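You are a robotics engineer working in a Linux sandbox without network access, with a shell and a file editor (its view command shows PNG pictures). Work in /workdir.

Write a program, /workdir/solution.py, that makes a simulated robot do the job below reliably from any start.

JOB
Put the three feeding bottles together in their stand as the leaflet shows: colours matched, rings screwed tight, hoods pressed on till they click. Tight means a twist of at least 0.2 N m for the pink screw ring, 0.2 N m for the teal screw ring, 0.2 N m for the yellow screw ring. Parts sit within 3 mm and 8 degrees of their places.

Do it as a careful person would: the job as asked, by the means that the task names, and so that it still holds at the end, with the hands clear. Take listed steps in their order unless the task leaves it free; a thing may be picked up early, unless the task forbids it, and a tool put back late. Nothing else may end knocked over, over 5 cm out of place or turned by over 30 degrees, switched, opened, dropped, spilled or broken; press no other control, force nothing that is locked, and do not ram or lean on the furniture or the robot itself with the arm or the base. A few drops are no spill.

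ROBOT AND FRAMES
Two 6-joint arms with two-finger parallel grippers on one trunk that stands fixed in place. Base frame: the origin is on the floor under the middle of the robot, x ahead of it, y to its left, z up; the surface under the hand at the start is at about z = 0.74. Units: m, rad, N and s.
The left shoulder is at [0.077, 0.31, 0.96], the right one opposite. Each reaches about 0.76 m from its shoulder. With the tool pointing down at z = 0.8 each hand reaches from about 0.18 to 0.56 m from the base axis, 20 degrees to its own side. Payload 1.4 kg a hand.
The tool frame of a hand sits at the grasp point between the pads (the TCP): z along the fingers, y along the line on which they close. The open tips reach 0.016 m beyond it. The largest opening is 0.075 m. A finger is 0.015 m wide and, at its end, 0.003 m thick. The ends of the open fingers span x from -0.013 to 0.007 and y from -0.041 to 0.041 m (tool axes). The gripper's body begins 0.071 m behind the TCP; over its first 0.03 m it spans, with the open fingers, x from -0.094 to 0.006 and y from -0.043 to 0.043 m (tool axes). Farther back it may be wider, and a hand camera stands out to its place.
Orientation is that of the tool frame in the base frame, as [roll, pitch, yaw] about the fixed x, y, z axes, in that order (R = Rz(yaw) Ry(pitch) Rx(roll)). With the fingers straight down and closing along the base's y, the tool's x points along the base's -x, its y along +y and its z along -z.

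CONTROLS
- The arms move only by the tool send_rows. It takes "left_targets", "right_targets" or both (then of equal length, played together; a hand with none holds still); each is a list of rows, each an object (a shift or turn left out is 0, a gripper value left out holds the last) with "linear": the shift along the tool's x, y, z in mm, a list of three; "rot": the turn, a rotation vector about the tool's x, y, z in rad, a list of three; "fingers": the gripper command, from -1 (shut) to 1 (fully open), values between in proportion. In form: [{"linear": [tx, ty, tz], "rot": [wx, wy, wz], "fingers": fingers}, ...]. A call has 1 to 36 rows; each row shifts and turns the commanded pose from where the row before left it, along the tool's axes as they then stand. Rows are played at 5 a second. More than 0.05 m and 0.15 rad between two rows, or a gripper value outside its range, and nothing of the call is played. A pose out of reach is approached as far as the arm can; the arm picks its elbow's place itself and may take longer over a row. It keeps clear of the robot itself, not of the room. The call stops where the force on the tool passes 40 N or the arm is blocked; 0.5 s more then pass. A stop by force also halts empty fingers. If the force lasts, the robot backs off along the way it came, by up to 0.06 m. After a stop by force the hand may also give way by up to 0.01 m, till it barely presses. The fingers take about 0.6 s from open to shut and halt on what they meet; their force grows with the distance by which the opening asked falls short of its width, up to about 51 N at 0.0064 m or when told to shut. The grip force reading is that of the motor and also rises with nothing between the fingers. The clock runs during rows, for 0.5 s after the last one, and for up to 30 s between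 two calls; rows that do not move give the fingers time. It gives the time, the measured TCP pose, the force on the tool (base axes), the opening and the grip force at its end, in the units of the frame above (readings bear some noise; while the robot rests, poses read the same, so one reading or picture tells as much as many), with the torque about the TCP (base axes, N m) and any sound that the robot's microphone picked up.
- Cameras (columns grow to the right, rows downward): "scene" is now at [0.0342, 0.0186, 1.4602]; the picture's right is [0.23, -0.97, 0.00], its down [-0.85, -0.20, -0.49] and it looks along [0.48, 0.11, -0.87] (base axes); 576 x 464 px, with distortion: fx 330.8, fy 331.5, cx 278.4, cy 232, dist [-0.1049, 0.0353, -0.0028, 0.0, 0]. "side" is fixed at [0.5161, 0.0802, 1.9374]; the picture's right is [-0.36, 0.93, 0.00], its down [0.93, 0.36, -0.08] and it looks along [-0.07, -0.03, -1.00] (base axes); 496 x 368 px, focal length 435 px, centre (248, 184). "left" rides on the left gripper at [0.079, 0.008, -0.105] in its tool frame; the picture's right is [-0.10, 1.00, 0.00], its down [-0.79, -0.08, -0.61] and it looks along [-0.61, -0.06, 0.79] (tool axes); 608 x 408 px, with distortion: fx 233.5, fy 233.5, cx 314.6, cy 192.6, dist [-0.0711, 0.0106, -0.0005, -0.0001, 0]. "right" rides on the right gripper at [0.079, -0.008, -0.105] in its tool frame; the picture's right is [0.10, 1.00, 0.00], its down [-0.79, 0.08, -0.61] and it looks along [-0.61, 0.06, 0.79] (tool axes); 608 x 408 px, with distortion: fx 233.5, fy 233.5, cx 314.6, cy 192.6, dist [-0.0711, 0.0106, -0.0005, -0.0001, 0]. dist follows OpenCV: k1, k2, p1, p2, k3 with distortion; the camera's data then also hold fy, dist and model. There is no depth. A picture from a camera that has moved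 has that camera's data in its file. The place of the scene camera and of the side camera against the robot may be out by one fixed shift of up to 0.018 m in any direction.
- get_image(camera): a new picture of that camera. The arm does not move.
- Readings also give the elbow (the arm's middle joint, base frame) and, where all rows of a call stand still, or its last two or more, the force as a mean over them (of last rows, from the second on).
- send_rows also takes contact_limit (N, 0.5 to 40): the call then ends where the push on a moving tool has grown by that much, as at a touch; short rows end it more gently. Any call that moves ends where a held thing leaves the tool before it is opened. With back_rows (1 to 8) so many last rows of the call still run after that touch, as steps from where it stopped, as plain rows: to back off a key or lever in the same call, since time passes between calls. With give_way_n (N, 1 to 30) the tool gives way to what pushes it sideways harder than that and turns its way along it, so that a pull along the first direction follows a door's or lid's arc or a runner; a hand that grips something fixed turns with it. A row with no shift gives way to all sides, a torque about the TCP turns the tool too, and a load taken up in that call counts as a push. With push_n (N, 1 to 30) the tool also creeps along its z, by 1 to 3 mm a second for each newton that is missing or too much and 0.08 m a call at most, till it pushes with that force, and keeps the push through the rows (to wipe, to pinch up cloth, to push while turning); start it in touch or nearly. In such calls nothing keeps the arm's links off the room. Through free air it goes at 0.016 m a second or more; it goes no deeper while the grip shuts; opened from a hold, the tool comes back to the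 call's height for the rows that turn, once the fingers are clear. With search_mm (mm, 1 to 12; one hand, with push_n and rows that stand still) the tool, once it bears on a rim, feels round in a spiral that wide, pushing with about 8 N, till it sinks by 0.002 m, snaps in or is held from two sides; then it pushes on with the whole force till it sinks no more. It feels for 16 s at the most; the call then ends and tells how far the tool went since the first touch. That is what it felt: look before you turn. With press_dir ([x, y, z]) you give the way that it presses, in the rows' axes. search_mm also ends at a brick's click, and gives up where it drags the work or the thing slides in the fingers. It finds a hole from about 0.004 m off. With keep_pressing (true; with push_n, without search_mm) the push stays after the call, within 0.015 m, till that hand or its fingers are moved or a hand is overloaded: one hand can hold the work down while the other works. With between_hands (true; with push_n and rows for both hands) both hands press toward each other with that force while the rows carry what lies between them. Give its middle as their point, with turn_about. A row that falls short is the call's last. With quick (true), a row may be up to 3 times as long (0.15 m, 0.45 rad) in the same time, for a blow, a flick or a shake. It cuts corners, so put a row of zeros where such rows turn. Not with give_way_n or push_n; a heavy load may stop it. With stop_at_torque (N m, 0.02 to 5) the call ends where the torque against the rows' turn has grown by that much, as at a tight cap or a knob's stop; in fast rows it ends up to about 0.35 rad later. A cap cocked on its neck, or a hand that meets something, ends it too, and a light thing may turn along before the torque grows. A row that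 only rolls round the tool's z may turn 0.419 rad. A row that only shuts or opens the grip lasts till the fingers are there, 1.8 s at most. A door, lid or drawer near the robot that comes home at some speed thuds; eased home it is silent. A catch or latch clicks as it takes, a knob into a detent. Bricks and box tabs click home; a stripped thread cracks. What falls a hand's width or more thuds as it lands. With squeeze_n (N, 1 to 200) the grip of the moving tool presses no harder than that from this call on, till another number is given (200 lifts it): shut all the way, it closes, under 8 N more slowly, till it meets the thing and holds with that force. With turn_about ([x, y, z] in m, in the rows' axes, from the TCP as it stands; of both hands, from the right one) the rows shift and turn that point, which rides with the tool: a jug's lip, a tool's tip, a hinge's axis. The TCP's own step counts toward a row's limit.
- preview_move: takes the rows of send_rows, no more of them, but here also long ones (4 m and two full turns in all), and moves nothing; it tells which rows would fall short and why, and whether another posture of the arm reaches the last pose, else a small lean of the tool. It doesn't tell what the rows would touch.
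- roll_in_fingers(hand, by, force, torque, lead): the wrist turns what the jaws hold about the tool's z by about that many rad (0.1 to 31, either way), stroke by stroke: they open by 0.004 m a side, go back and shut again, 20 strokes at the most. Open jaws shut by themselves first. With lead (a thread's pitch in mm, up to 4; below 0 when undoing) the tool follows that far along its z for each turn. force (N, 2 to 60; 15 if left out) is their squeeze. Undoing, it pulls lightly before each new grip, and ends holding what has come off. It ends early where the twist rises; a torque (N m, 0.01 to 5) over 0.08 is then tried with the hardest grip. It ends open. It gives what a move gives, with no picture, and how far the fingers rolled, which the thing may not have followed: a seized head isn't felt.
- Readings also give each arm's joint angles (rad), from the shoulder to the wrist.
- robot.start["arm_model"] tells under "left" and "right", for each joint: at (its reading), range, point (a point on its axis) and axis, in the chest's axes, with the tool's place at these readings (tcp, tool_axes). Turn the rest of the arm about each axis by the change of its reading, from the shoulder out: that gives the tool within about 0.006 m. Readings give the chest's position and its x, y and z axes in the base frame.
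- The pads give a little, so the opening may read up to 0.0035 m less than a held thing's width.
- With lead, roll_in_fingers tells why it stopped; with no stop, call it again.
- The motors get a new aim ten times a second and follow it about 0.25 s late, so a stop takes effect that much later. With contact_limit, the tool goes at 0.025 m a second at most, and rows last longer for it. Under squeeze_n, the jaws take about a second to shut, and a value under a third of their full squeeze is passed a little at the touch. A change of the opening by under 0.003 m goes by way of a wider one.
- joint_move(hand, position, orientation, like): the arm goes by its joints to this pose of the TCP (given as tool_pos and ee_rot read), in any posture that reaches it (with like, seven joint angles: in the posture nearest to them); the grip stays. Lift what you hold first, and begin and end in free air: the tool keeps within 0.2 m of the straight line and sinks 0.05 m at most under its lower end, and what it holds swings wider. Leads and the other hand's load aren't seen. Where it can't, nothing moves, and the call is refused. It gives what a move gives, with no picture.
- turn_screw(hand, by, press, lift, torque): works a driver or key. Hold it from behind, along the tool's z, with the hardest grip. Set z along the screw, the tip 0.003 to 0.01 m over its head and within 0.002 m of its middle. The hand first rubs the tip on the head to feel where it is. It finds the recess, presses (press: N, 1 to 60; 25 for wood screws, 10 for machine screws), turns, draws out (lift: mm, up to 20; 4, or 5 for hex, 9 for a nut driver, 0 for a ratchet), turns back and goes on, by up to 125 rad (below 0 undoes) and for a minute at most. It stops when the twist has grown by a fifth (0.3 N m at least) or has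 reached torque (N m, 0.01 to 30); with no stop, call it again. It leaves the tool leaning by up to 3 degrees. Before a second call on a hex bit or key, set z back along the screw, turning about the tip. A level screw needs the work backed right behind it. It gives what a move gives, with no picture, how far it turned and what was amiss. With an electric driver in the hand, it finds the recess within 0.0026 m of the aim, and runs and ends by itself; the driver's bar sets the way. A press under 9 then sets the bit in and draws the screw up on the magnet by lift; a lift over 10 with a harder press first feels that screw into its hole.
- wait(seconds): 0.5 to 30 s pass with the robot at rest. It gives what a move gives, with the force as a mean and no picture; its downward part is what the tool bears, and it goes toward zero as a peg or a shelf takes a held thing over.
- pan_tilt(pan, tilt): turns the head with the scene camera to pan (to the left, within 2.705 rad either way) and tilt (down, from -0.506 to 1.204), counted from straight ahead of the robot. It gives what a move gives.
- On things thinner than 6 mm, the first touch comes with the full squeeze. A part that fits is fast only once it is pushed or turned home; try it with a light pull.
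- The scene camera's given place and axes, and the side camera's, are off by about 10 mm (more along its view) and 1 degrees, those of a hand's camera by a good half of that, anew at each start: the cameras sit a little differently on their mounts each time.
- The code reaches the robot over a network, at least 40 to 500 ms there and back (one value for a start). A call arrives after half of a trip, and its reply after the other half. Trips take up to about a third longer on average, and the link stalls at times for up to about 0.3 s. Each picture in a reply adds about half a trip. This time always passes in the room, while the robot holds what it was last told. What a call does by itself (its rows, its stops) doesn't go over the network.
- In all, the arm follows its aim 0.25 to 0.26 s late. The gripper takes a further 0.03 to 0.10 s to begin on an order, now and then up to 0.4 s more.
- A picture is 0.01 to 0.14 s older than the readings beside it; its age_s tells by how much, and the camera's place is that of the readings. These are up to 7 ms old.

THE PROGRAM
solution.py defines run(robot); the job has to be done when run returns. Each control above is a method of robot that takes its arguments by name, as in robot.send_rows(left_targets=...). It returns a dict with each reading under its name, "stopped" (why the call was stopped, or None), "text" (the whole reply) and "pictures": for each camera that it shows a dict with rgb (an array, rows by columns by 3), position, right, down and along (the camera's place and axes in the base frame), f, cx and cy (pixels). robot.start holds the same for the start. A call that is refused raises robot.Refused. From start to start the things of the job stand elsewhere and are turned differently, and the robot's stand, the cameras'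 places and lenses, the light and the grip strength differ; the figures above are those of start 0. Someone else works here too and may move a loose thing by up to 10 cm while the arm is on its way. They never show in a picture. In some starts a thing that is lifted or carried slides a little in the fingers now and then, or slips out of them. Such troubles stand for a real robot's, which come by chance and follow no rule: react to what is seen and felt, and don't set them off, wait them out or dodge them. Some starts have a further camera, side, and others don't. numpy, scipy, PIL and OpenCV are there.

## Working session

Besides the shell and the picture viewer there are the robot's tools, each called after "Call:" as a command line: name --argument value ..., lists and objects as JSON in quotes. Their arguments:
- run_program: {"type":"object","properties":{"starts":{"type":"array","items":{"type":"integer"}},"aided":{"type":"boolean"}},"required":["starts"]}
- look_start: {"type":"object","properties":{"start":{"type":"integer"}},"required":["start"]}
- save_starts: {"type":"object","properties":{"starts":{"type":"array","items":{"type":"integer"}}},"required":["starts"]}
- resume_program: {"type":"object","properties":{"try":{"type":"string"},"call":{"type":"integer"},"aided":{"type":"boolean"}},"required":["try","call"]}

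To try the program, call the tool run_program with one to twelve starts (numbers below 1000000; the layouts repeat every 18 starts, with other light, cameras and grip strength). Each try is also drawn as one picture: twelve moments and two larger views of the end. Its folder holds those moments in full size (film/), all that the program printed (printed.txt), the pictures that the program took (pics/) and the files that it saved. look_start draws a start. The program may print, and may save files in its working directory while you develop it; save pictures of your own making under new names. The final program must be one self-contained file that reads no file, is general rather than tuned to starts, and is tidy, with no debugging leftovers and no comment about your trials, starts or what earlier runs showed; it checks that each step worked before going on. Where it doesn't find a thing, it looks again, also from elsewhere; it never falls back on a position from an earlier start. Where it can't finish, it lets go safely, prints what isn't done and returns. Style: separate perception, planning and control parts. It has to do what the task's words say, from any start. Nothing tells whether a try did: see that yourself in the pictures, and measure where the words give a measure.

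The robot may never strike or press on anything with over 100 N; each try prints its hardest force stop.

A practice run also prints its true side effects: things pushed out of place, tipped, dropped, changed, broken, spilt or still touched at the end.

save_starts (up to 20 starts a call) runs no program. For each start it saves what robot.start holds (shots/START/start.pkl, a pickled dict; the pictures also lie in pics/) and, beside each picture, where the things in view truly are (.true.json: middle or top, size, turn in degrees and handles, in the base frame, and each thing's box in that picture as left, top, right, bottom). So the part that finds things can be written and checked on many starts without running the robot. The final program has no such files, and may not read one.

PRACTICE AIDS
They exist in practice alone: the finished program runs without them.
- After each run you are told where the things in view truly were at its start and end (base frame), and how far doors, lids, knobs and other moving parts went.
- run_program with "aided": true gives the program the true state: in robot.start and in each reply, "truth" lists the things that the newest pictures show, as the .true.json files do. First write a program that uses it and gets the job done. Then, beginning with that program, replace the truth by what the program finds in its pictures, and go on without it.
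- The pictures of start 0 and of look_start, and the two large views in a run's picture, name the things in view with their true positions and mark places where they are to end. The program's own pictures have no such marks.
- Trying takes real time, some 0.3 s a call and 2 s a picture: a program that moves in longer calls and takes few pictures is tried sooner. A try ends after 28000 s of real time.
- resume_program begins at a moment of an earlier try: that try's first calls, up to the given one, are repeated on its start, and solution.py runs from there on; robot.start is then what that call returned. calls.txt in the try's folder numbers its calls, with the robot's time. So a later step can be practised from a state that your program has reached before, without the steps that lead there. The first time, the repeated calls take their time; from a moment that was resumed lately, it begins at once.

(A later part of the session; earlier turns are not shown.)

```bash
cd /workdir && cat src/d_control.py
```

```text
# ======================================================================================
# Control
# ======================================================================================

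class Link:
    """The robot's controls; every reading is passed on to the world."""

    def __init__(self, robot, world):
        self.robot, self.world, self.readings = robot, world, robot.start
        world.follow(robot.start)

    def call(self, control, **arguments):
        try:
            reply = getattr(self.robot, control)(**arguments)
        except self.robot.Refused as refusal:
            raise Trouble(f"{control} was refused: {refusal}") from None
        if "left_tool_pos" in reply:
            self.readings = reply
            self.world.follow(reply)
        return reply

    def picture(self, camera):
        return self.world.develop(camera, self.call("get_image", camera=camera)["pictures"][camera])


class Arm:
    """One arm. Poses and joints are the true ones; the command leads them by what friction holds back."""

    ROWS_PER_CALL = 36
    WIDEST = 0.075
    # how far the commands usually lead the joints as they go backward and forward
    LEADS = np.array([[-4, -9, -15, -5, -8, -12], [4, 14, 2, 9, 8, 3]]) * 1e-3

    def __init__(self, link, hand):
        self.link, self.hand, self.tool = link, hand, link.world.tools[hand]
        self.command, self.command_known = self.tool.reading, False
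        self.leads = self.LEADS
        self.load = self.site = None
        self.heard_click = False

    @property
    def gap(self):
        return self.link.readings[self.hand + "_finger_gap"]

    @property
    def force(self):
        return np.array(self.link.readings[self.hand + "_force"])

    def synchronise(self):
        """Set the robot's commanded pose to the measured one, so that it is known."""
        reading, readings = self.tool.reading, self.link.readings
        self.link.call("joint_move", hand=self.hand, position=readings[self.hand + "_tool_pos"],
                       orientation=readings[self.hand + "_ee_rot"], like=readings[self.hand + "_joint angles"])
        self.command, self.command_known = reading, True

    def send(self, commands, fingers=None, **options):
        """Play joint commands as rows; gives why the robot stopped, or None."""
        steps = [self.command]
        for command in np.clip(commands, JOINT_LOW, JOINT_HIGH):
            move = delta_of(inv(link_frames(steps[-1])[-1]) @ link_frames(command)[-1])
            steps += list(np.linspace(steps[-1], command, 2 + int(max(norm(move[:3]) / 0.044, norm(move[3:]) / 0.138)))[1:])
        poses = link_frames(np.array(steps))[:, -1]
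        moves = [delta_of(move) for move in inv(poses[:-1]) @ poses[1:]]
        rows = [{"linear": (move[:3] / MM).round(4).tolist(), "rot": move[3:].round(7).tolist()} for move in moves]
        if fingers is not None:
            rows[-2]["fingers"] = fingers
        for first in range(0, len(rows), self.ROWS_PER_CALL):
            batch = rows[first:first + self.ROWS_PER_CALL]
            reply = self.link.call("send_rows", **{self.hand + "_targets": batch}, **options)
            self.command = self.tool.reading if reply["stopped"] else steps[first + len(batch)]
            self.heard_click |= any(sound in str(reply.get("heard")) for sound in ("snap", "click"))
            self.command_known &= not reply["stopped"]
            self._check_load(reply["stopped"] or "")
            if reply["stopped"]:
                return reply["stopped"]
            if any("out of reach" in key for key in reply):
                self.synchronise()
                raise Trouble(f"the {self.hand} arm fell short")
        return None

    def _check_load(self, stopped):
        """If the grip gave way, shut it anew: the load is either gone, or held too badly to be put on."""
        if self.load is None or self.gap > 0.3 * self.site.width * MM and "left the tool" not in stopped:
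            return
        part, self.load = self.load, None
        self.grip(SQUEEZE[part.kind])
        if self.gap < MM:
            part.lose()
            raise Trouble(f"the {part} slipped out of the fingers")
        self.load, self.site = part, replace(self.site, width=self.gap / MM, seat_tilt=-1)
        part.loosen(part.spread(4, 12, np.zeros(3)))
        raise Trouble(f"the {part} slid in the fingers")

    def _commands(self, path):
        """Commands for a path of true joints, the readings that it should give, and each joint's last direction."""
        side, last, commands = np.zeros(6), self.tool.joints, []
        for joints in path:
            side, last = np.clip(side + (joints - last) / 0.0015, -1, 1), joints
            reading = self.tool.reading_for(joints, np.where(abs(joints - self.tool.joints) > 0.004, side, self.tool.side))
            commands.append(reading + self.leads.mean(0) + side * np.ptp(self.leads, axis=0) / 2)
        return np.array(commands), reading, side

    def follow(self, path, learn=True):
        """Go along true joints; in free air, learn from the miss how far each joint has to be led."""
        if not np.isfinite(path).all():
            raise Trouble(f"out of the {self.hand} arm's reach")
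        commands, reading, side = self._commands(path)
        stopped = self.send(commands)
        if stopped:
            raise Trouble(stopped)
        if learn:
            leads = self.leads + 0.6 * np.clip(reading - self.tool.reading, -0.008, 0.008) * (side == [[-1], [1]])
            self.leads = np.clip(leads, self.LEADS - 0.016, self.LEADS + 0.016)

    def travel(self, path):
        """Follow a long path at full speed, easing in and out."""
        poses = link_frames(path)[:, -1]
        moves = np.array([delta_of(move) for move in inv(poses[:-1]) @ poses[1:]])
        effort = np.max([norm(moves[:, :3]) / 0.035, norm(moves[:, 3:]) / 0.125, abs(np.diff(path, axis=0)).max(1) / 0.125], 0)
        way = np.r_[0, np.cumsum(effort)]
        rows = np.arange(int(way[-1]) + 4)
        speeds = np.minimum(1, np.minimum((rows + 1) / 2.5, (rows[::-1] + 0.5) / 4))
        self.follow(resample(path, way, way[-1] * np.cumsum(speeds) / speeds.sum()), learn=False)
        if not self.command_known or abs(self.command - self.tool.reading).max() > 0.028:
            self.synchronise()

    def glide(self, *poses, speed=4 * MM, learn=True):
        """Go slowly in straight lines through poses."""
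        line, last = [], self.tool.pose
        for pose in poses:
            move = delta_of(inv(last) @ pose)
            count = 1 + int(max(norm(move[:3]), 0.1 * norm(move[3:])) / speed)
            line += [last @ small_move(move * (i + 1) / count) for i in range(count)]
            last = pose
        self.follow(self.tool.solve(np.array(line)), learn)

    def settle(self, pose, point=np.zeros(3), tries=4):
        """Come down to a pose in free air, again and again until a point of the tool is closely there."""
        for attempt in range(tries + 2):
            self.glide(*[backed_off(pose, 8 * MM)] * (attempt > 0), pose)
            miss = (carry(self.tool.pose, point) - carry(pose, point))[0]
            if max(norm(miss[:2]), 0.6 * abs(miss[2])) < (0.9 if attempt < tries - 1 else 3) * MM:
                return
        raise Trouble(f"the {self.hand} hand is held off its aim")

    def push(self, poses, wrenches, point, **options):
        """Go through poses while exerting forces and moments at a point; gives why the robot stopped, or None."""
        path = self.tool.solve(np.array(poses))
        if not np.isfinite(path).all():
            raise Trouble(f"out of the {self.hand} arm's reach")
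        sides = np.clip(np.diff(path, axis=0, prepend=path[:1]) / 0.002, -1, 1)
        readings = np.array([self.tool.reading_for(joints) for joints in path])
        lead = yielding(path, carry(inv(self.tool.parent.pose), point), np.array(wrenches))
        return self.send(readings + lead + self.leads.mean(0) + sides * np.ptp(self.leads, axis=0) / 2, **options)

    def set_fingers(self, opening, **options):
        """Move the fingers, with the command in the middle of the friction so that the arm stays put."""
        self.send([self.tool.reading + self.leads.mean(0)] * 3, fingers=2 * min(opening / self.WIDEST, 1) - 1, **options)

    def grip(self, squeeze):
        self.set_fingers(0, squeeze_n=squeeze)

    def open(self, opening):
        self.load = None
        if abs(self.gap - opening) > MM:
            self.set_fingers(opening)
```

```bash
cd /workdir && sed -n 1,290p src/e_job.py
```

```text
# ======================================================================================
# The job
# ======================================================================================

# how hard a bottle is pressed down, in N: while all of it is turned, along the free thread, and at the thread's end
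LIGHT_PRESS, EASY_PRESS, FIRM_PRESS = 1, 16, 27
TASKS = STEPS + ("handles",)


class Job:
    TRIES = 8

    def __init__(self, robot):
        self.world = World()
        self.link = Link(robot, self.world)
        self.planner = Planner(self.world)
        self.arms = {hand: Arm(self.link, hand) for hand in HANDS}
        self.bottles = {part.colour: part for part in self.world.parts if part.kind == "bottle"}
        self.done = set()
        self.turned = dict.fromkeys(COLOURS, 0.0)
        self.hemmed_in = set()

    # ---- moving

    def go(self, arm, joints):
        other = self.arms[HANDS[arm.hand == "left"]]
        if joints is not PARKED[arm.hand]:
            self.park(other)
        if not np.isfinite(joints).all():
            raise Trouble(f"out of the {arm.hand} arm's reach")
        arm.travel(self.planner.path(arm.hand, joints, arm.gap, arm.load))

    def park(self, arm):
        if norm(arm.tool.joints - PARKED[arm.hand]) > 0.2:
            self.go(arm, PARKED[arm.hand])

    # ---- looking

    def look(self, camera, review=()):
        """Take a picture and bring the world up to date; gives the things seen."""
        picture = self.link.picture(camera)
        return self.world.track(picture) | self.world.discover(picture, review)

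    def look_at(self, arm, thing, near=None, used=()):
        points = carry(thing.pose, thing.shape.points)
        points = points[points[:, 2] > points[:, 2].max() - 0.05]
        subject = [thing] + self.world.parts_at(thing.pose) * (thing.kind != "collar")
        self.go(arm, self.planner.view(arm.hand, points[:: len(points) // 15], arm.gap, arm.load, near, subject,
                                       0.17 + 0.03 * len(used), used))

    def inspect(self, arm, thing, near=None):
        """Look at a thing from close by, and from elsewhere if it is not seen; tells whether it was."""
        used = []
        for _ in range(3):
            self.look_at(arm, thing, near, used)
            before = thing.pose
            if thing in self.look(arm.hand, [thing]):
                if norm(thing.position - before[:3, 3]) < 0.012:
                    return True
            used.append(self.world.cameras[arm.hand].position)
        return False

    def overview(self):
        """Look at the whole table with the head's camera."""
        for arm in self.arms.values():
            self.park(arm)
        return self.look("scene")

    def sweep(self, arm, spots, until=lambda: False):
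        """Look down at spots of the table from high up."""
        for spot in spots:
            if until():
                break
            points = spot + revolve([(0.05, 0.03), (0.11, 0.03)], np.arange(8) * np.pi / 4)
            self.go(arm, self.planner.view(arm.hand, points, arm.gap, subject=self.world.things, distance=0.33))
            self.look(arm.hand, [part for part in self.world.parts if part.kind in ("straw", "collar")])

    def tour(self, until=lambda: False):
        """Look at every region of the table with the hands' cameras."""
        table, half = self.world.table
        for hand, side in (("right", -1), ("left", 1)):
            spots = np.array([(-0.7, 0.05), (-0.2, 0.05), (-0.1, 0.4), (-0.1, 0.7), (-0.65, 0.75), (-0.65, 0.45)])
            self.sweep(self.arms[hand], carry(table, np.c_[spots * half * (1, side), np.zeros(len(spots))]), until)

    def survey(self):
        """Raise the arms out of the way, learn how the cameras sit, and find everything."""
        world = self.world
        for arm in self.arms.values():
            arm.synchronise()
            arm.travel(densify(np.array([arm.tool.joints, PARKED[arm.hand]]), 0.025))
        self.link.call("pan_tilt", pan=0.2, tilt=1.0)
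        scene = self.link.picture("scene")
        world.find_table(scene)
        world.find_leaflet(scene)
        world.discover(scene)
        for arm, opening in product(self.arms.values(), (0.038, 0.056, 0.075)):
            arm.open(opening)
            world.measure(self.link.picture(arm.hand), world.grippers[arm.hand])
        self.tour()
        world.find_table(scene)
        world.find_leaflet(scene)
        self.tour(lambda: all(thing.times_seen > 1 for thing in world.things if thing is not world.leaflet))

    def find(self, things):
        """Look everywhere for things that are lost."""
        def all_found():
            return not any(thing.lost for thing in things)

        for thing in things:
            thing.may_have_fallen |= thing.lost
        self.overview()
        self.tour(all_found)

    # ---- taking and setting down

    def nearer_arm(self, thing):
        return self.arms[min(HANDS, key=lambda hand: norm(thing.position - ARM_BASE[hand]))]

    def holder(self, part):
        return next((arm for arm in self.arms.values() if arm.load is part), None)

    def route(self, part, colour):
        return Route(self.planner, part, self.world.seat(part.kind, colour), "early" if part in self.hemmed_in else "now")

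    def pick(self, part, colour):
        """Take a part with whichever hand serves best; gives that arm."""
        pick = self.route(part, colour).best_pick()
        for _ in range(3):
            arm = self.arms.get(pick.hand) or self.nearer_arm(part)
            part.loosen(part.spread((2, 2, 0), (0, 0, 2)))
            if not self.inspect(arm, part, None if pick.hand is None else part.pose @ pick.grasp):
                part.misses += 2
                raise Trouble(f"the {part} is not where it was")
            pick = self.route(part, colour).best_pick(arm.hand)
            if pick.hand == arm.hand:
                break
        else:
            raise Trouble(f"no way to take the {part}")
        arm.open(pick.site.opening * MM)
        before, target = part.pose, part.pose @ pick.grasp
        part.tried_grasps.append(target)
        over_top = np.clip(carry(before, part.shape.points)[:, 2].max() - target[2, 3] + 0.022, 0.025, 0.055)
        hovers = arm.tool.solve(backed_off(target, np.linspace(over_top, 0.025, 5)[:, None]))
        self.go(arm, hovers[np.argmax(np.isfinite(posture_cost(hovers - arm.tool.offset)))])
        self.look(arm.hand)
        if norm(part.position - before[:3, 3]) > 5 * MM:
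            raise Trouble(f"the {part} has moved")
        self.close_on(arm, part, pick)
        arm.glide(backed_off(arm.tool.pose, ENTRIES[part.kind].clear if self.world.parts_at(before) else 0.03), learn=False)
        self.look(arm.hand)
        return arm

    def close_on(self, arm, part, pick):
        target, site = part.pose @ pick.grasp, pick.site
        arm.settle(backed_off(target, 0.016), site.contact, tries=2)
        arm.settle(target, site.contact, tries=3)
        arm.grip(SQUEEZE[part.kind])
        if abs(arm.gap / MM + 1 - site.width) > max(5, 0.2 * site.width):
            arm.open(site.opening * MM)
            arm.glide(backed_off(target, 0.04), learn=False)
            part.loosen(part.spread((6, 6, 1), (1, 1, 6)))
            part.may_have_fallen = True
            raise Trouble(f"the fingers did not close well on the {part}")
        part.place(arm.tool, site.squared(inv(arm.tool.pose) @ part.pose), (0.7, 0.4, 0.7),
                   3 if part.kind in ("collar", "straw") else 0.7, site.contact)
        arm.load, arm.site = part, site

    def hover(self, arm, goal, height):
        """Carry the load to a height over its goal, and look at how it lies in the fingers."""
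        self.go(arm, arm.tool.solve(shift(height * Z) @ goal @ inv(arm.load.local)))
        self.look(arm.hand)

    @staticmethod
    def carrying(arm, goal, height=0.0):
        """The tool pose that holds the load at a height over a goal."""
        return shift(height * Z) @ goal @ inv(arm.load.local)

    def let_go(self, arm):
        arm.load.tried_grasps = []
        arm.open(arm.site.opening * MM)
        arm.glide(backed_off(arm.tool.pose, 0.03), speed=6 * MM, learn=False)

    def set_down(self, arm, goal):
        """Put the load on the table."""
        part = arm.load
        self.hover(arm, goal, 0.03)
        arm.settle(self.carrying(arm, goal, 6 * MM), tries=2)
        arm.glide(self.carrying(arm, goal, -1 * MM), speed=2 * MM, learn=False)
        part.place(None, shift((part.position - goal[:3, 3]) * (1, 1, 0)) @ goal, (4, 4, 1), 4)
        self.let_go(arm)

    # ---- putting parts on

    @staticmethod
    def is_down(arm, goal):
        part = arm.load
        return part.position[2] - goal[2, 3] < ENTRIES[part.kind].good or part.kind == "hood" and arm.heard_click

    def lower(self, arm, goal):
        """Lower the load straight into its seat; where it catches on a rim, lift it and try a little to each side."""
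        part, entry = arm.load, ENTRIES[arm.load.kind]
        foot = carry(part.local, part.shape.points[:, 2].min() * Z)[0]
        inward = np.arctan2(*(ARM_BASE[arm.hand] - goal[:3, 3])[1::-1])
        for aside in np.r_[[0 * Z], revolve([(entry.aside, 0)], inward + np.array([0, 90, 270, 180]) * DEG)]:
            if aside.any():
                arm.glide(shift(8 * MM * Z) @ arm.tool.pose, self.carrying(arm, shift(aside) @ goal, entry.touch + 6 * MM), learn=False)
            arm.settle(self.carrying(arm, shift(aside) @ goal, entry.touch), foot)
            arm.glide(self.carrying(arm, shift(aside) @ goal, entry.aim), speed=2.5 * MM, learn=False)
            if self.is_down(arm, goal):
                return

    def slip_over(self, arm, goal):
        """Hook one side of a collar over the neck, draw it in against the neck, then level and lower it."""
        entry, underside = ENTRIES["collar"], 20 * MM * Z

        def hooked(side, degrees, aside, height):
            tipped = about(underside, spin(X, -side * degrees * DEG))
            return self.carrying(arm, goal @ shift(side * aside * MM * Y) @ tipped, entry.touch + height * MM)

        ways = np.array([[hooked(side, tip, 4, 9), hooked(side, tip, 4, 0), hooked(side, tip, -2, 0), hooked(side, 0, -1, -5)]
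                         for tip in (14, 8) for side in (-1, 1)])
        terrain = Terrain(self.world, self.world.parts_at(goal))
        costs = self.planner.costs(terrain, arm.hand, ways[:, 1], arm.gap, lift=0.017) + (0, 0, 8, 8)
        first, *rest = ways[np.argmin(costs)]
        arm.settle(first, arm.site.contact)
        arm.glide(*rest, self.carrying(arm, goal, entry.aim), speed=2.5 * MM, learn=False)

    def put_on(self, arm, colour, goal):
        """Take the load into its seat, and feel by its height whether it got there."""
        part, entry = arm.load, ENTRIES[arm.load.kind]
        turn = inv(self.world.seat(part.kind, colour)) @ goal
        self.hover(arm, goal, entry.clear)
        moved, goal = goal[:3, 3], self.world.seat(part.kind, colour) @ turn
        if norm(goal[:3, 3] - moved) > 8 * MM:
            raise Trouble("the stand has moved")
        arm.heard_click = False
        (self.slip_over if part.kind == "collar" else self.lower)(arm, goal)
        if not self.is_down(arm, goal):
            arm.glide(self.carrying(arm, goal, entry.clear), learn=False)
            self.doubt_stand(colour)
            raise Trouble(f"the {part} did not go down into its seat")
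        if part.kind == "hood":
            self.press_home(arm, goal)
            goal = shift((SEATS["hood"] - HOOD_ON_RING) * Z) @ goal
        self.attach(part, colour, goal)
        self.let_go(arm)

    def attach(self, part, colour, pose):
        """Take it that a part sits in its place, and moves with its bottle from now on."""
        parent = self.world.stand if part.kind == "bottle" else self.bottles[colour]
        part.place(parent, inv(parent.pose) @ pose, 0.6, (0.3, 0.3, 6))
        part.may_have_fallen = False
        self.doubt_stand(colour)

    def doubt_stand(self, colour):
        """Work on a bottle may shift it in its well, and the stand on the table."""
        stand, bottle = self.world.stand, self.bottles[colour]
        stand.loosen(stand.spread((0.7, 0.7, 0), (0, 0, 0.3)))
        if bottle.parent is stand:
            bottle.loosen(bottle.spread((0.6, 0.6, 0), 0))

    def press_home(self, arm, goal):
        """Press a hood down, harder and harder, till it clicks or the push is far more than a click takes."""
        pose, force = self.carrying(arm, goal, -3 * MM), 0
        for wanted in np.minimum((7, 10, 14, 19), press_limit(arm.tool.joints[None])[0]):
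            arm.push([pose] * 4, np.linspace(force, wanted, 4)[:, None] * PRESS, goal[:3, 3])
            force = wanted
            if arm.heard_click:
                break
        arm.push([pose] * 4, np.linspace(force, 1, 4)[:, None] * PRESS, goal[:3, 3])

    def check_seated(self, arm, part, colour):
        """Look whether a part sits straight and fully down; if it does not, its step is to be done again."""
        used, askew = [], []
        while len(used) < 3 and len(askew) < 2:
            self.look_at(arm, part, arm.tool.pose, used)
            picture = self.link.picture(arm.hand)
            self.world.track(picture, leave_out=[part])
            seen, pose = self.world.seen_askew(picture, part)
            if seen and pose is None:
                return
            askew += [pose] if seen else []
            used.append(picture.camera.position)
        if askew:
            part.place(None, askew[-1], 2.5, 5)
        else:
            seat = part.parent, part.local
            part.lose()
            self.find([part])
            if not part.known:
```

```bash
cd /workdir && sed -n 290,530p src/e_job.py
```

```text
            if not part.known:
                part.place(*seat, 0.6, (0.3, 0.3, 6))
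                return
        raise Trouble(f"the {part} is not in its seat")

    # ---- screwing

    def grip_to_turn(self, part, angle, press):
        """Grip a ring or hood where it can best be turned; gives the arm, its pose and the stroke."""
        stand = self.world.stand.pose
        sides = (stand @ spin(Z, np.array([-30, 0, 30, 150, 180, 210]) * DEG))[:, :3, 0] if press == FIRM_PRESS else [np.zeros(3)]

        def worth(stroke):
            return stroke.merit - 0.3 * (norm(self.arms[stroke.hand].tool.position - part.position) + stroke.side @ stand[:3, 1])

        stroke = max((self.planner.stroke(hand, part, abs(angle), press, side) for hand in HANDS for side in sides), key=worth)
        if stroke.start is None:
            raise Trouble(f"no way to turn the {part}")
        arm, site = self.arms[stroke.hand], SITES[part.kind][0]
        start = spin(Z, -stroke.angle * (angle < 0)) @ stroke.start
        arm.open(STROKE_OPENING)
        self.go(arm, arm.tool.solve(shift(part.position + 0.03 * Z) @ start))
        self.look(arm.hand)
        pose = shift(part.position) @ start
        arm.settle(pose, site.contact)
        arm.grip(200)
        if abs(arm.gap / MM + 1 - site.width) > 3:
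            arm.open(STROKE_OPENING)
            raise Trouble(f"the fingers did not close well on the {part}")
        return arm, pose, stroke

    def twist(self, part, angle, press, wedge=0.0):
        """One stroke of up to an angle, clockwise if positive; gives the angle turned and whether the twist grew tight.

        The bottle is loose in its well. It is pressed down to keep it from turning along; for
        the hard end of the thread it is also leant, so that it wedges against the wall of the well.
        """
        arm, pose, stroke = self.grip_to_turn(part, angle, press)
        centre, leaning, wrench = part.position, stroke.side.any(), holding(stroke.side, stroke.press, wedge)

        def held(turn, lean):
            sunk = THREAD_PITCH * turn / (2 * np.pi) * (press != LIGHT_PRESS)
            return wedging(centre, stroke.side, lean) @ shift(-sunk * Z) @ about(centre, spin(Z, -turn)) @ pose

        shares = np.linspace(0, 1, 6)
        phases = [(lean, 3 * lean * PRESS) for lean in shares if leaning] + [(1, wrench * share) for share in shares[1:]]
        stopped = arm.push([held(0, lean) for lean, _ in phases], [push for _, push in phases], centre)
        if not stopped:
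            turns = np.linspace(0, np.sign(angle) * stroke.angle, 2 + int(stroke.angle / (3 if leaning else 7) / DEG))
            stopped = arm.push([held(turn, 1) for turn in turns], [wrench] * len(turns), centre, stop_at_torque=TIGHT)
        turned = np.sign(angle) * (wrap(-np.sign(angle) * yaw_of(arm.tool.pose @ inv(held(0, 1))) - 2.5) + 2.5)
        arm.push([held(turned, lean) for lean, _ in phases[::-1]] + [held(turned, 0)],
                 [push * (not stopped) for _, push in phases[::-1]] + [0 * PRESS], centre)
        arm.open(STROKE_OPENING)
        arm.glide(backed_off(arm.tool.pose, 0.022), speed=6 * MM, learn=False)
        self.doubt_stand(part.colour)
        return turned, "torque" in (stopped or "")

    def handle_turn(self, colour, doubt):
        """Look how far a bottle's handles stand turned, anticlockwise, from the line of the stand."""
        collar = self.world.part("collar", colour)
        arm = min(self.arms.values(), key=lambda arm: norm(arm.tool.position - collar.position))
        collar.loosen(collar.spread(0, (0, 0, doubt)))
        used = []
        for _ in range(4):
            if used:
                self.look_at(arm, collar, arm.tool.pose, used[1:])
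            picture = self.link.picture(arm.hand)
            self.world.track(picture, leave_out=[collar])
            if self.world.find_turn(picture, collar):
                break
            used.append(picture.camera.position)
        return wrap(yaw_of(collar.pose) - yaw_of(self.world.stand.pose), np.pi)

    def screw(self, ring):
        """Turn a ring down its thread until the twist is high, or until it takes the held-down bottle along."""
        colour, handles, hard_strokes = ring.colour, self.handle_turn(ring.colour, 2), 0
        for _ in range(30):
            left = THREAD_TURN - self.turned[colour]
            firm = left < 50 * DEG or hard_strokes > 0
            angle = np.clip(left + 8 * DEG, 18 * DEG, 60 * DEG) if firm else left - 35 * DEG
            turned, tight = self.twist(ring, angle, FIRM_PRESS if firm else EASY_PRESS, 0.38 + 0.1 * hard_strokes)
            before, handles = handles, self.handle_turn(colour, 10)
            along = wrap(before - handles - 45 * DEG, np.pi) + 45 * DEG
            self.turned[colour] += turned - along
            sunk = THREAD_PITCH * min(self.turned[colour], THREAD_TURN) / (2 * np.pi)
            ring.place(ring.parent, shift((RING_ON_THREAD - sunk) * Z), 0.3, 0)
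            hard_strokes = (hard_strokes + 1) * (tight or along > 4 * DEG + 0.05 * turned)
            if hard_strokes and self.turned[colour] > THREAD_TURN - (4, 4, 60, 200, 200)[hard_strokes - 1] * DEG:
                return
            if hard_strokes > 4:
                break
        raise Trouble(f"the {ring} does not get tight")

    def align_handles(self, grip, tolerance):
        """Turn a whole bottle, by its tight ring or its hood, until the handles are in line."""
        for _ in range(5):
            off = self.handle_turn(grip.colour, 5)
            if abs(off) < tolerance:
                return
            self.twist(grip, off, LIGHT_PRESS)
        raise Trouble(f"the {grip.colour} handles are not in line")

    # ---- the steps

    def assemble(self, part, colour):
        """Do one step on one bottle, from whatever state it is in."""
        seat = self.world.seat(part.kind, colour)
        fell_in = part.may_have_fallen and norm(part.position - seat[:3, 3]) < 5 * MM and tilt_of(part.pose) < 8 * DEG
        if fell_in and part.kind != "hood" and not self.holder(part):
            self.attach(part, colour, shift(seat[:3, 3]) @ spin(Z, yaw_of(part.pose)))
            self.check_seated(self.nearer_arm(part), part, colour)
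        for _ in range(4):
            if part.rides_on(self.world.stand):
                break
            arm = self.holder(part) or self.pick(part, colour)
            goal, final = self.route(part, colour).best_goal(arm.hand, arm.site)
            if final:
                self.aim(arm, colour, goal)
                goal, final = self.route(part, colour).best_goal(arm.hand, arm.site)
            if final:
                self.put_on(arm, colour, goal)
                if not (part.kind == "hood" and arm.heard_click):
                    self.check_seated(arm, part, colour)
            else:
                self.set_down(arm, goal)
        if not part.rides_on(self.world.stand):
            raise Trouble(f"the {part} is still on the table")
        if part.kind == "ring":
            self.screw(part)
            self.align_handles(part, 3.5 * DEG)

    def aim(self, arm, colour, goal):
        """Look at the seat past the load, from close to where the arm will work."""
        bottle, stand, used = self.bottles[colour], self.world.stand, []
        near = self.carrying(arm, goal, ENTRIES[arm.load.kind].clear)
        for _ in range(3):
            before = self.world.well(colour)[:3, 3]
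            heights = [-0.039] if arm.load is bottle else [0.065, 0.045, 0]
            points = before + revolve([(0.03, height) for height in heights], np.arange(10) * np.pi / 5)
            self.go(arm, self.planner.view(arm.hand, points, arm.gap, arm.load, near, self.world.parts_at(shift(before)),
                                           0.17 + 0.03 * len(used), used))
            seen = self.look(arm.hand) & {stand, *self.world.parts_at(self.world.well(colour))}
            if seen and norm(self.world.well(colour)[:3, 3] - before) < 0.012:
                return
            used.append(self.world.cameras[arm.hand].position)
        stand.misses += 2
        raise Trouble("the stand is not where it was")

    def next_task(self, kind, colours, tries):
        """The part and the bottle to go on with; like parts are shared out so that they travel least."""
        for colour in colours:
            for part in self.world.parts_at(self.world.well(colour)):
                if part.kind == kind:
                    return part, colour
        parts = [part for part in self.world.parts if part.kind == kind and part.known and not part.rides_on(self.world.stand)]
        held = [part for part in parts if part.parent is not None]
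        pairs = [(part, colour) for part in held or parts for colour in colours if part.colour == colour or part.colour not in COLOURS]
        if not pairs:
            raise Trouble(f"no {kind} is to be seen")
        if held or len(pairs) == 1:
            return min(pairs, key=lambda pair: norm(pair[0].position - self.world.well(pair[1])[:3, 3]))
        costs = {pair: min(self.route(*pair).best_pick().cost, 99) for pair in pairs}
        count = min(len(parts), len(colours))
        plans = [list(zip(some, order)) for some in permutations(parts, count) for order in permutations(colours, count)]
        plan = min(plans, key=lambda plan: sum(costs.get(pair, 999) for pair in plan))
        return min(plan, key=lambda pair: costs.get(pair, 999) + 10 * tries[kind, pair[1]])

    def put_aside(self, arm):
        """Set the load down wherever that is easiest."""
        self.set_down(arm, self.planner.nearest_rest(arm.hand, arm.load, arm.site.opening * MM))

    def bring_forward(self, part):
        """Move a part to a handier place if the standing bottles would later bar the way to it."""
        colour = part.colour if part.colour in COLOURS else "teal"
        later = Route(self.planner, part, self.world.seat(part.kind, colour), "later").best_pick().cost
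        self.hemmed_in = {part}
        for _ in range(4 * (later > 25 and self.route(part, colour).best_pick().cost < later - 12)):
            try:
                arm = self.holder(part) or self.pick(part, colour)
                self.set_down(arm, self.route(part, colour).best_goal(arm.hand, arm.site)[0])
                break
            except Trouble as trouble:
                print(f"Bringing the {part} forward: {trouble}")
        self.hemmed_in = set()

    def prepare(self, kind, colours):
        """Free the hands of other parts, and find what a step needs."""
        for arm in self.arms.values():
            if arm.load and (arm.load.kind != kind or arm.load.colour in set(COLOURS) - set(colours)):
                self.put_aside(arm)
        needed = [thing for thing in self.world.things if thing.kind in (kind, "stand") and thing.parent is None]
        if any(thing.misses > 1 or not thing.known for thing in needed):
            self.find(needed)

    def work(self):
        """Go on with the earliest step that is not done, until none is left or its bottle is given up."""
        self.survey()
        for part in self.world.parts:
            if part.known and part.kind != "bottle":
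                self.bring_forward(part)
        tries = Counter()
        while todo := [(kind, colour) for kind in TASKS for colour in COLOURS
                       if (kind, colour) not in self.done and max(tries[task, colour] for task in TASKS) < self.TRIES]:
            kind, colour = todo[0]
            colours = [other for step, other in todo if step == kind]
            try:
                self.prepare(kind, colours)
                if kind == "handles":
                    self.align_handles(self.world.part("hood", colour), 5 * DEG)
                else:
                    part, colour = self.next_task(kind, colours, tries)
                    self.assemble(part, colour)
                self.done.add((kind, colour))
            except Trouble as trouble:
                print(f"The {kind} of the {colour} bottle: {trouble}")
                tries[kind, colour] += 1

    def finish(self):
        """Put down whatever is still held, take the hands away, and say what is left undone."""
        for arm in self.arms.values():
            try:
                if arm.load:
                    self.put_aside(arm)
                arm.open(Arm.WIDEST)
                self.park(arm)
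            except Trouble as trouble:
                print(f"The {arm.hand} arm stays where it is: {trouble}")
        left = [f"{kind} of the {colour} bottle" for kind in TASKS for colour in COLOURS if (kind, colour) not in self.done]
        print("Not done: " + ", ".join(left) if left else "All three bottles are put together.")


def run(robot):
    job = Job(robot)
    try:
        job.work()
    except Trouble as trouble:
        print(trouble)
    job.finish()
```

```bash
cd /workdir && sed -n 1,450p src/b_see.py
```

```text
# ======================================================================================
# Perception: pictures
# ======================================================================================

BORDER = 30


@lru_cache(None)
def undistortion(width, height, fx, fy, cx, cy, distortion):
    lens = np.array([[fx, 0, cx], [0, fy, cy], [0, 0, 1]])
    ideal = np.array([[fx, 0, cx + BORDER], [0, fx, cy + BORDER], [0, 0, 1]])
    u, v = cv2.initUndistortRectifyMap(lens, np.array(distortion, float), None, ideal,
                                       (width + 2 * BORDER, height + 2 * BORDER), cv2.CV_32FC1)
    return u, v, (u >= 0) & (u <= width - 1) & (v >= 0) & (v <= height - 1)


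def sample(image, pixels, order=cv2.INTER_LINEAR):
    return cv2.remap(image, pixels.astype(np.float32), None, order)


def pick_pixels(image, pixels):
    index = np.clip(np.round(pixels).astype(int), 0, np.array(image.shape[1::-1]) - 1)
    return image[index[..., 1], index[..., 0]]


def grow(mask, pixels):
    return cv2.dilate(mask.view(np.uint8), np.ones((2 * pixels + 1,) * 2, np.uint8)).view(bool)


def unblurred(strength, low, high):
    """Membership by the strength of a colour, without the fringe that bleeds out of a strong patch."""
    peak = cv2.dilate(strength, np.ones((7, 7), np.uint8))
    return ramp(strength, low, high) * ramp(strength / np.maximum(peak, low), 0.3, 0.55)


class Picture:
    """An undistorted picture with a map from 0 to 1 for each colour class."""

    def __init__(self, data, camera):
        self.camera = camera
        self.focal = data["f"]
        self.centre = np.array([data["cx"], data["cy"]]) + BORDER
        rgb = np.asarray(data["rgb"], np.uint8)
        u, v, self.valid = undistortion(rgb.shape[1], rgb.shape[0], data["f"], data.get("fy", data["f"]),
                                        data["cx"], data["cy"], tuple(data.get("dist", [0] * 5)))
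        self.rgb = cv2.remap(rgb, u, v, cv2.INTER_CUBIC, borderMode=cv2.BORDER_REPLICATE)
        self.size = np.array(self.valid.shape[::-1])
        smooth = cv2.GaussianBlur(self.rgb.astype(np.float32), (0, 0), 0.7)
        self.lab = cv2.cvtColor(smooth / 255, cv2.COLOR_RGB2Lab) * np.float32([0.7, 1, 1])
        self.classes = self._classify(*cv2.split(cv2.log(smooth + 6)))
        self.classes["grey edge"] = np.minimum(np.hypot(*np.gradient(self.lab[..., 0])), 2) * self.classes["grey"]

    def _classify(self, red, green, blue):
        """Colours are judged against the wood of the table, which takes out cast and exposure."""
        a, b = red - green, green - blue
        spots = np.stack(np.meshgrid(np.arange(0.3, 0.9, 0.015), np.arange(-0.4, 0.7, 0.015), [TABLE]), -1)
        pixels = self.project(spots.reshape(-1, 3))
        found = np.stack([pick_pixels(channel, pixels) for channel in (a, b, green)], 1)
        wood = (pick_pixels(self.valid, pixels) & (abs(found[:, 0] - 0.19) < 0.13) & (found[:, 2] > 4.5)
                & (abs(found[:, 0] + found[:, 1] - 0.52) < 0.22))
        if self.camera.picture is not None:
            wood &= abs(found[:, 1] - self.camera.wood[1]) < 0.07
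        if wood.sum() > 150:
            self.camera.wood = np.median(found[wood], 0).tolist()
        wood_a, wood_b, wood_light = self.camera.wood
        a, b, light = a - wood_a + 0.165, b - wood_b + 0.28, green - wood_light
        off_wood = b - 1.7 * a
        tone = a + b + 0.45 * light
        plain = ramp(abs(off_wood), 0.2, 0.1)
        cool = ramp(0.35 * a - b - 0.24 * light, -0.045, 0.0)
        return {
            "pink": unblurred(-off_wood, 0.1, 0.25),
            "teal": unblurred(off_wood, 0.1, 0.22) * ramp(a, 0.03, -0.05) * (1 - cool),
            "yellow": unblurred(off_wood - 0.3 * np.maximum(a - 0.2, 0), 0.04, 0.14) * ramp(a, -0.01, 0.04),
            "blue": ramp(a + 0.3 * b + 0.13 * light, 0.0, -0.08) * ramp(off_wood, 0.02, 0.08) * cool,
            "white": plain * ramp(tone, 0.0, 0.08) * ramp(tone, 0.33, 0.23) * ramp(light, -0.65, -0.35),
            "grey": plain * ramp(tone, 0.16, 0.02),
            "dark": (ramp(green - float(np.median(green[:260:8, ::8])), -0.17, -0.43)
                     * ramp(cv2.dilate(cv2.blur(green, (5, 5)), np.ones((31, 31), np.uint8)) - green, 0.1, 0.25)),
            "wood": plain * ramp(tone, 0.31, 0.38) * ramp(a + b, 0.75, 0.65) * ramp(light, -0.6, -0.45),
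        }

    def extract(self, colours):
        """A light copy that holds nothing but some of the colour classes."""
        extract = copy(self)
        extract.rgb = extract.lab = None
        extract.classes = {colour: self.classes[colour] for colour in colours}
        return extract

    def project(self, points):
        return self.to_pixels(carry(inv(self.camera.pose), points))

    def to_pixels(self, seen):
        return self.centre + self.focal * seen[..., :2] / np.maximum(seen[..., 2:], 0.005)

    def on_level(self, pixel, height):
        """Where the ray through a pixel comes down to a height; None if it does not."""
        eye = self.camera.pose
        ray = eye[:3, :3] @ np.r_[(pixel - self.centre) / self.focal, 1]
        return eye[:3, 3] + ray * (height - eye[2, 3]) / ray[2] if ray[2] < -0.15 * norm(ray) else None


Patch = namedtuple("Patch", "depth colour sharp pixels points")


def sketch(picture, shape, colour, seen_pose):
    """The convex patches that a shape covers in a picture, for a pose given from the camera."""
    seen = carry(seen_pose, shape.points)
    pixels, depths = picture.to_pixels(seen).astype(np.float32), norm(seen)
    means = np.add.reduceat(seen, shape.starts[:-1]) / np.diff(shape.starts)[:, None]
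    patches = []
    for piece, start, end, depth in zip(shape.pieces, shape.starts, shape.starts[1:], norm(means)):
        ahead = start + np.flatnonzero(seen[start:end, 2] > 0.015)
        if len(ahead) > 2:
            hull = ahead[cv2.convexHull(pixels[ahead], returnPoints=False)[:, 0]]
            patches.append(Patch(float(depths.max() if piece.flat else depth), piece.colour or colour, piece.sharp,
                                 pixels[hull], shape.points[hull]))
    return patches


class Window:
    """A rectangle of a picture in which patches are painted from far to near."""

    def __init__(self, picture, patches, margin):
        pixels = np.concatenate([patch.pixels for patch in patches])
        self.low = np.clip(pixels.min(0).astype(int), 0, picture.size - 1) - margin
        self.high = np.clip(pixels.max(0).astype(int), 0, picture.size - 1) + margin + 2

    def cut(self, image):
        out = np.zeros((self.high - self.low)[::-1], image.dtype)
        (left, top), (right, bottom) = np.maximum(self.low, 0), np.minimum(self.high, image.shape[::-1])
        out[top - self.low[1]:bottom - self.low[1], left - self.low[0]:right - self.low[0]] = image[top:bottom, left:right]
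        return out

    def depth(self, patches):
        out = np.full((self.high - self.low)[::-1], np.inf, np.float32)
        for patch in sorted(patches, key=lambda patch: -patch.depth):
            cv2.fillConvexPoly(out, ((patch.pixels - self.low) * 16).astype(np.int32), patch.depth, shift=4)
        return out

    def mask(self, patches):
        return np.isfinite(self.depth(patches))


# ======================================================================================
# Perception: one Kalman filter over a tree of uncertain poses
# ======================================================================================

class Filter:
    def __init__(self):
        self.nodes = []
        self.covariance = np.zeros((0, 0))

    def add(self, node, size):
        self.nodes.append(node)
        self.covariance = np.pad(self.covariance, (0, size))
        return slice(len(self.covariance) - size, len(self.covariance))

    def update(self, jacobian, information, pull):
        """Take in a measurement of jacobian @ error, given in information form."""
        cross = self.covariance @ jacobian.T
        gain = cross @ inv(np.eye(len(pull)) + information @ jacobian @ cross)
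        covariance = self.covariance - gain @ information @ cross.T
        self.covariance = (covariance + covariance.T) / 2
        correction = gain @ pull
        for node in self.nodes:
            node.nudge(correction[node.slot])


class Node:
    """A pose relative to a parent; its error is a small move in its own axes."""

    def __init__(self, belief, size=6):
        self.belief = belief
        self.slot = belief.add(self, size)
        self.parent = None
        self.local = np.eye(4)

    @property
    def pose(self):
        return self.local if self.parent is None else self.parent.pose @ self.local

    @property
    def position(self):
        return self.pose[:3, 3]

    def place(self, parent, local, *spreads):
        """Start afresh at a pose."""
        self.parent, self.local = parent, local
        self.belief.covariance[self.slot] = self.belief.covariance[:, self.slot] = 0
        self.loosen(self.spread(*spreads))

    def spread(self, mm, degrees, pivot=None):
        """A covariance from spreads along and about the parent's axes; turns are about the origin or a pivot."""
        axes = adjoint(inv(self.local) @ shift(self.local[:3, 3] if pivot is None else pivot))
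        return axes @ np.diag(np.r_[np.ones(3) * mm * MM, np.ones(3) * degrees * DEG] ** 2) @ axes.T

    def loosen(self, covariance):
        self.belief.covariance[self.slot, self.slot] += covariance

    def change_axes(self, change):
        """Move the pose by a known change in its own axes."""
        carried, covariance = adjoint(inv(change)), self.belief.covariance
        covariance[self.slot] = carried @ covariance[self.slot]
        covariance[:, self.slot] = covariance[:, self.slot] @ carried.T
        self.local = self.local @ change

    def nudge(self, delta):
        self.local = self.local @ small_move(delta)

    def own_motion(self):
        return adjoint(self.pose)

    def motion(self):
        """How the errors of the whole filter move this pose in the base frame."""
        out = np.zeros((6, len(self.belief.covariance))) if self.parent is None else self.parent.motion()
        out[:, self.slot] = self.own_motion()
        return out


class Camera(Node):
    def __init__(self, belief):
        super().__init__(belief)
        self.wood = (0.165, 0.28, 5.1)
        self.picture = None


class Tool(Node):
    """Where a hand truly is: the joint readings plus offsets, sag and an error that drifts with posture."""

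    OFFSET_SPREAD = np.array([12, 12, 15, 30, 35, 25]) * 1e-3
    DRIFT_SPREAD = np.array([1.5, 1.5, 2, 3, 3, 3]) * 1e-3
    SAG = np.array([0, 0.8, 0, 8.5, 13, 0]) * 1e-3
    BACKLASH = np.array([2.8, 0.9, 0.3, 0.3, 1.1, 0.8]) * 1e-3

    def __init__(self, belief, hand):
        super().__init__(belief, 12)
        self.parent = Node(belief)
        self.parent.place(None, shift(ARM_BASE[hand]) @ spin(Y, -DEG), 4, (0.4, 0.5, 0))
        self.loosen(np.diag(np.r_[self.OFFSET_SPREAD, self.DRIFT_SPREAD] ** 2))
        self.offset, self.drift, self.reading, self.bend, self.side = np.zeros((5, 6))

    @property
    def joints(self):
        return self.reading + self.bend + self.offset + self.drift

    def follow(self, reading):
        """Take a new joint reading; the drifting error fades with the way gone."""
        step = reading - self.reading
        kept = np.exp(-norm(step) / 1.5)
        drift = slice(self.slot.start + 6, self.slot.stop)
        self.belief.covariance[drift] *= kept
        self.belief.covariance[:, drift] *= kept
        self.belief.covariance[drift, drift] += (1 - kept**2) * np.diag(self.DRIFT_SPREAD**2)
        self.side = np.clip(self.side + step / 0.004, -1, 1)
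        self.reading, self.drift = reading, self.drift * kept
        self.bend = self.SAG * gravity_torques(reading) - self.BACKLASH * self.side
        self.nudge(np.zeros(12))

    def reading_for(self, joints, side=0):
        plain = joints - self.offset - self.drift
        return plain - self.SAG * gravity_torques(plain) + self.BACKLASH * side

    def solve(self, tools):
        return solve_joints(inv(self.parent.pose) @ tools)

    def frames(self, joints):
        return self.parent.pose @ link_frames(joints)

    def nudge(self, delta):
        self.offset, self.drift = self.offset + delta[:6], self.drift + delta[6:]
        self.local = link_frames(self.joints)[-1]

    def own_motion(self):
        origins, axes = joint_lines(self.frames(self.joints))
        return np.tile(np.c_[np.cross(origins, axes), axes].T, 2)


class Thing(Node):
    def __init__(self, belief, kind, colour):
        super().__init__(belief)
        self.kind, self.colour, self.shape = kind, colour, SHAPES.get(kind)
        self.known = self.may_have_fallen = False
        self.misses = self.times_seen = 0
        self.sightings, self.tried_grasps = [], []

    def __str__(self):
        return f"{self.colour} {self.kind}"

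    def spread(self, *spreads):
        """A round part's turn about its own axis cannot be seen and is left alone."""
        free = np.r_[np.ones(5), self.kind == "collar" or self.kind not in STEPS]
        return super().spread(*spreads) * np.outer(free, free)

    def place(self, parent, local, *spreads):
        super().place(parent, local, *spreads)
        self.known, self.misses, self.sightings = True, 0, []

    @property
    def lost(self):
        return self.misses > 0 or self.times_seen < 2

    @property
    def leeway(self):
        """How far from its last place the thing may turn up."""
        return np.inf if self.misses > 3 or self.times_seen < 2 else max(0.13 * self.lost, 2 * self.shape.radius)

    def lose(self):
        """The thing has fallen, and may be anywhere."""
        self.place(None, self.pose, 0, 0)
        self.known, self.may_have_fallen, self.times_seen = False, True, 0

    def rides_on(self, other):
        return self.parent is other or isinstance(self.parent, Thing) and self.parent.rides_on(other)


# ======================================================================================
# Perception: fitting one thing to one picture
# ======================================================================================

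def best_shift(picture, own, others, reach, spread=np.inf):
    """Slide patches over the colour classes: the best shift, the pixels explained, and their share."""
    window = Window(picture, own, reach + 3)
    own_depth, other_depth = window.depth(own), window.depth(others)
    inside = np.isfinite(own_depth)
    open_view = window.cut(picture.valid) & (other_depth > np.median([patch.depth for patch in own]))
    core = (slice(reach, -reach),) * 2
    score = 0
    for colour in sorted({patch.colour for patch in own}):
        taken = grow(window.mask([patch for patch in others if patch.colour == colour]), 1)
        evidence = (2 * window.cut(picture.classes[colour]) - 1) * (open_view & ~taken)
        template = inside & (window.depth([patch for patch in own if patch.colour == colour]) == own_depth)
        score = score + cv2.matchTemplate(evidence, template[core].astype(np.float32), cv2.TM_CCORR)
        if colour == own[0].colour:
            band = grow(inside, 3) & ~grow(inside, 1)
            score -= cv2.matchTemplate(np.maximum(evidence, 0), band[core].astype(np.float32), cv2.TM_CCORR)
    area = max(inside[core].sum(), 1)
    steps = np.arange(-reach, reach + 1)
    row, column = np.unravel_index(np.argmax(score - 0.01 * area * (steps**2 + steps[:, None] ** 2) / spread**2),
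                                   score.shape)
    return np.array([steps[column], steps[row]], float), score[row, column], score[row, column] / area


class Fit:
    """The small move of a thing that lays its outline on the colour edges of a picture."""

    EDGE_NOISE = 1.2
    MODEL_ERROR = np.r_[[0.25 * MM] * 3, [0.1 * DEG] * 3]
    ROUGHNESS = {"tube tray": 6, "post tray": 6}
    # clear plastic mirrors its surroundings near its outline and loses its colour there
    FRINGE = {"bottle": 8 * MM, "hood": 3 * MM}

    def __init__(self, picture, thing, others, prior, roam=False):
        self.picture, self.thing, self.others = picture, thing, others
        self.prior = prior + 1e-12 * np.eye(6)
        self.start = inv(picture.camera.pose) @ thing.pose
        self.delta, self.pull, self.information = np.zeros(6), np.zeros(6), np.zeros((6, 6))
        self.support = self.surprise = self.fill = 0.0
        self.fringe = int(self.FRINGE.get(thing.kind, 0) * picture.focal / norm(self.start[:3, 3]))
        # away from the table a teat looks like the walls and the paper behind it, so any edge has to do
        self.any_edge = thing.kind == "teat" and thing.position[2] > TABLE + 0.03
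        self.in_view = self._share_in_view()
        if self.in_view > (0.3 if thing.kind in STEPS and not isinstance(thing.parent, Thing) else 0.12):
            self._refine(self._roam() if roam else self._slide())

    @property
    def good(self):
        faint = self.thing.colour == "yellow" and self.thing.kind in ("bottle", "hood")
        support, fill = (0.66, 0.2) if self.any_edge else (0.38, 0.35) if faint else (0.55, 0.45)
        return self.support > support and self.fill > fill and self.surprise < 25

    def beats(self, rival):
        return self.good and (rival is None or not rival.good or self.support > rival.support + 0.12)

    def _sketch(self):
        return sketch(self.picture, self.thing.shape, self.thing.colour, self.start @ small_move(self.delta))

    def _share_in_view(self):
        points = self.thing.shape.points
        seen = carry(self.start, points[:: 1 + len(points) // 150])
        pixels = self.picture.to_pixels(seen)
        shown = pick_pixels(self.picture.valid, pixels) & (seen[:, 2] > 0.02)
        shown &= ((pixels > 0) & (pixels < self.picture.size)).all(1)
        own = self._sketch() if shown.any() else []
        if not own:
            return 0.0
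        window = Window(self.picture, own, 2)
        return np.mean(shown & (pick_pixels(window.depth(self.others), pixels - window.low) > norm(seen)))

    def _pixel_jacobian(self, points, directions):
        """How a small move of the thing carries its points along directions in the picture."""
        pose = self.start @ small_move(self.delta)
        seen = carry(pose, points)
        push = np.c_[directions, -(directions * seen[:, :2]).sum(1) / seen[:, 2]] * self.picture.focal / seen[:, 2:]
        return np.c_[push @ self.start[:3, :3], np.cross(points, push @ pose[:3, :3])]

    def _slide(self):
        """Take out the bulk of the error by a shift in the picture; gives the covariance that is left."""
        own = self._sketch()
        points, pixels = (np.concatenate(part) for part in zip(*[(patch.points, patch.pixels) for patch in own]))
        shown = ((pixels > 0) & (pixels < self.picture.size)).all(1)
        if not shown.any():
            return self.prior
        jacobian = self._pixel_jacobian(np.tile(points[shown].mean(0), (2, 1)), np.eye(2))
        scatter = jacobian @ self.prior @ jacobian.T
        spread = np.sqrt(scatter.diagonal().max())
        if spread < 1.5:
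            return self.prior
        moved = best_shift(self.picture, own, self.others, int(min(3 * spread, 50)), spread)[0]
        gain = self.prior @ jacobian.T @ inv(scatter + 2 * np.eye(2))
        self.delta = gain @ moved
        return self.prior - gain @ jacobian @ self.prior

    def _roam(self):
        """Try many poses at once and narrow in on those whose outline runs along edges; gives the covariance left."""
        picture, covariance, random = self.picture, self.prior, np.random.default_rng(0)
        shown = picture.valid.astype(np.float32)
        for patch in self.others:
            if patch.depth < norm(self.start[:3, 3]) or patch.colour == "dark":
                cv2.fillConvexPoly(shown, patch.pixels.astype(np.int32), 0)
        for width in (7, 5, 4, 3, 2, 2):
            for colour, *outline in self._outline():
                points, _, normals = (values[:: 1 + len(values) // 100] for values in outline)
                deltas = random.multivariate_normal(self.delta, covariance, 1000)
                moved = points @ Rotation.from_rotvec(-deltas[:, 3:]).as_matrix() + deltas[:, None, :3]
                pixels = picture.to_pixels(carry(self.start, moved))
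                inside, outside = pixels - width * normals, pixels + width * normals
                contrast = ramp(norm(sample(picture.lab, inside) - sample(picture.lab, outside)), 2, 10)
                member = picture.classes[colour]
                ending = sample(member, inside - self.fringe * normals) - sample(member, outside) * (not self.any_edge)
                scores = ((contrast + ending - 1) * sample(shown, outside)).mean(1)
                best = deltas[np.argsort(0.005 * (deltas @ inv(self.prior) * deltas).sum(1) - scores)[:50]]
                self.delta, covariance = best.mean(0), 1.5 * np.cov(best.T)
        return covariance

    def _outline(self):
        """Points of the visible outline for each colour: on the thing, in the picture, and outward normals."""
        own = self._sketch()
        if not own:
            return
        window = Window(self.picture, own, 4)
        pose = self.start @ small_move(self.delta)
        farthest = max(patch.depth for patch in own)
        cover = window.depth(self.others + [patch._replace(depth=0) for patch in own
                                            if not patch.sharp and patch.depth < farthest])
        cover = cv2.erode(np.where(window.cut(self.picture.valid), cover, 0), np.ones((5, 5), np.uint8))
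        for colour in sorted({patch.colour for patch in own if patch.sharp}):
            patches = [patch for patch in own if patch.sharp and patch.colour == colour]
            depth = window.depth(patches)
            clear = np.isfinite(depth) & (depth <= cover)
```

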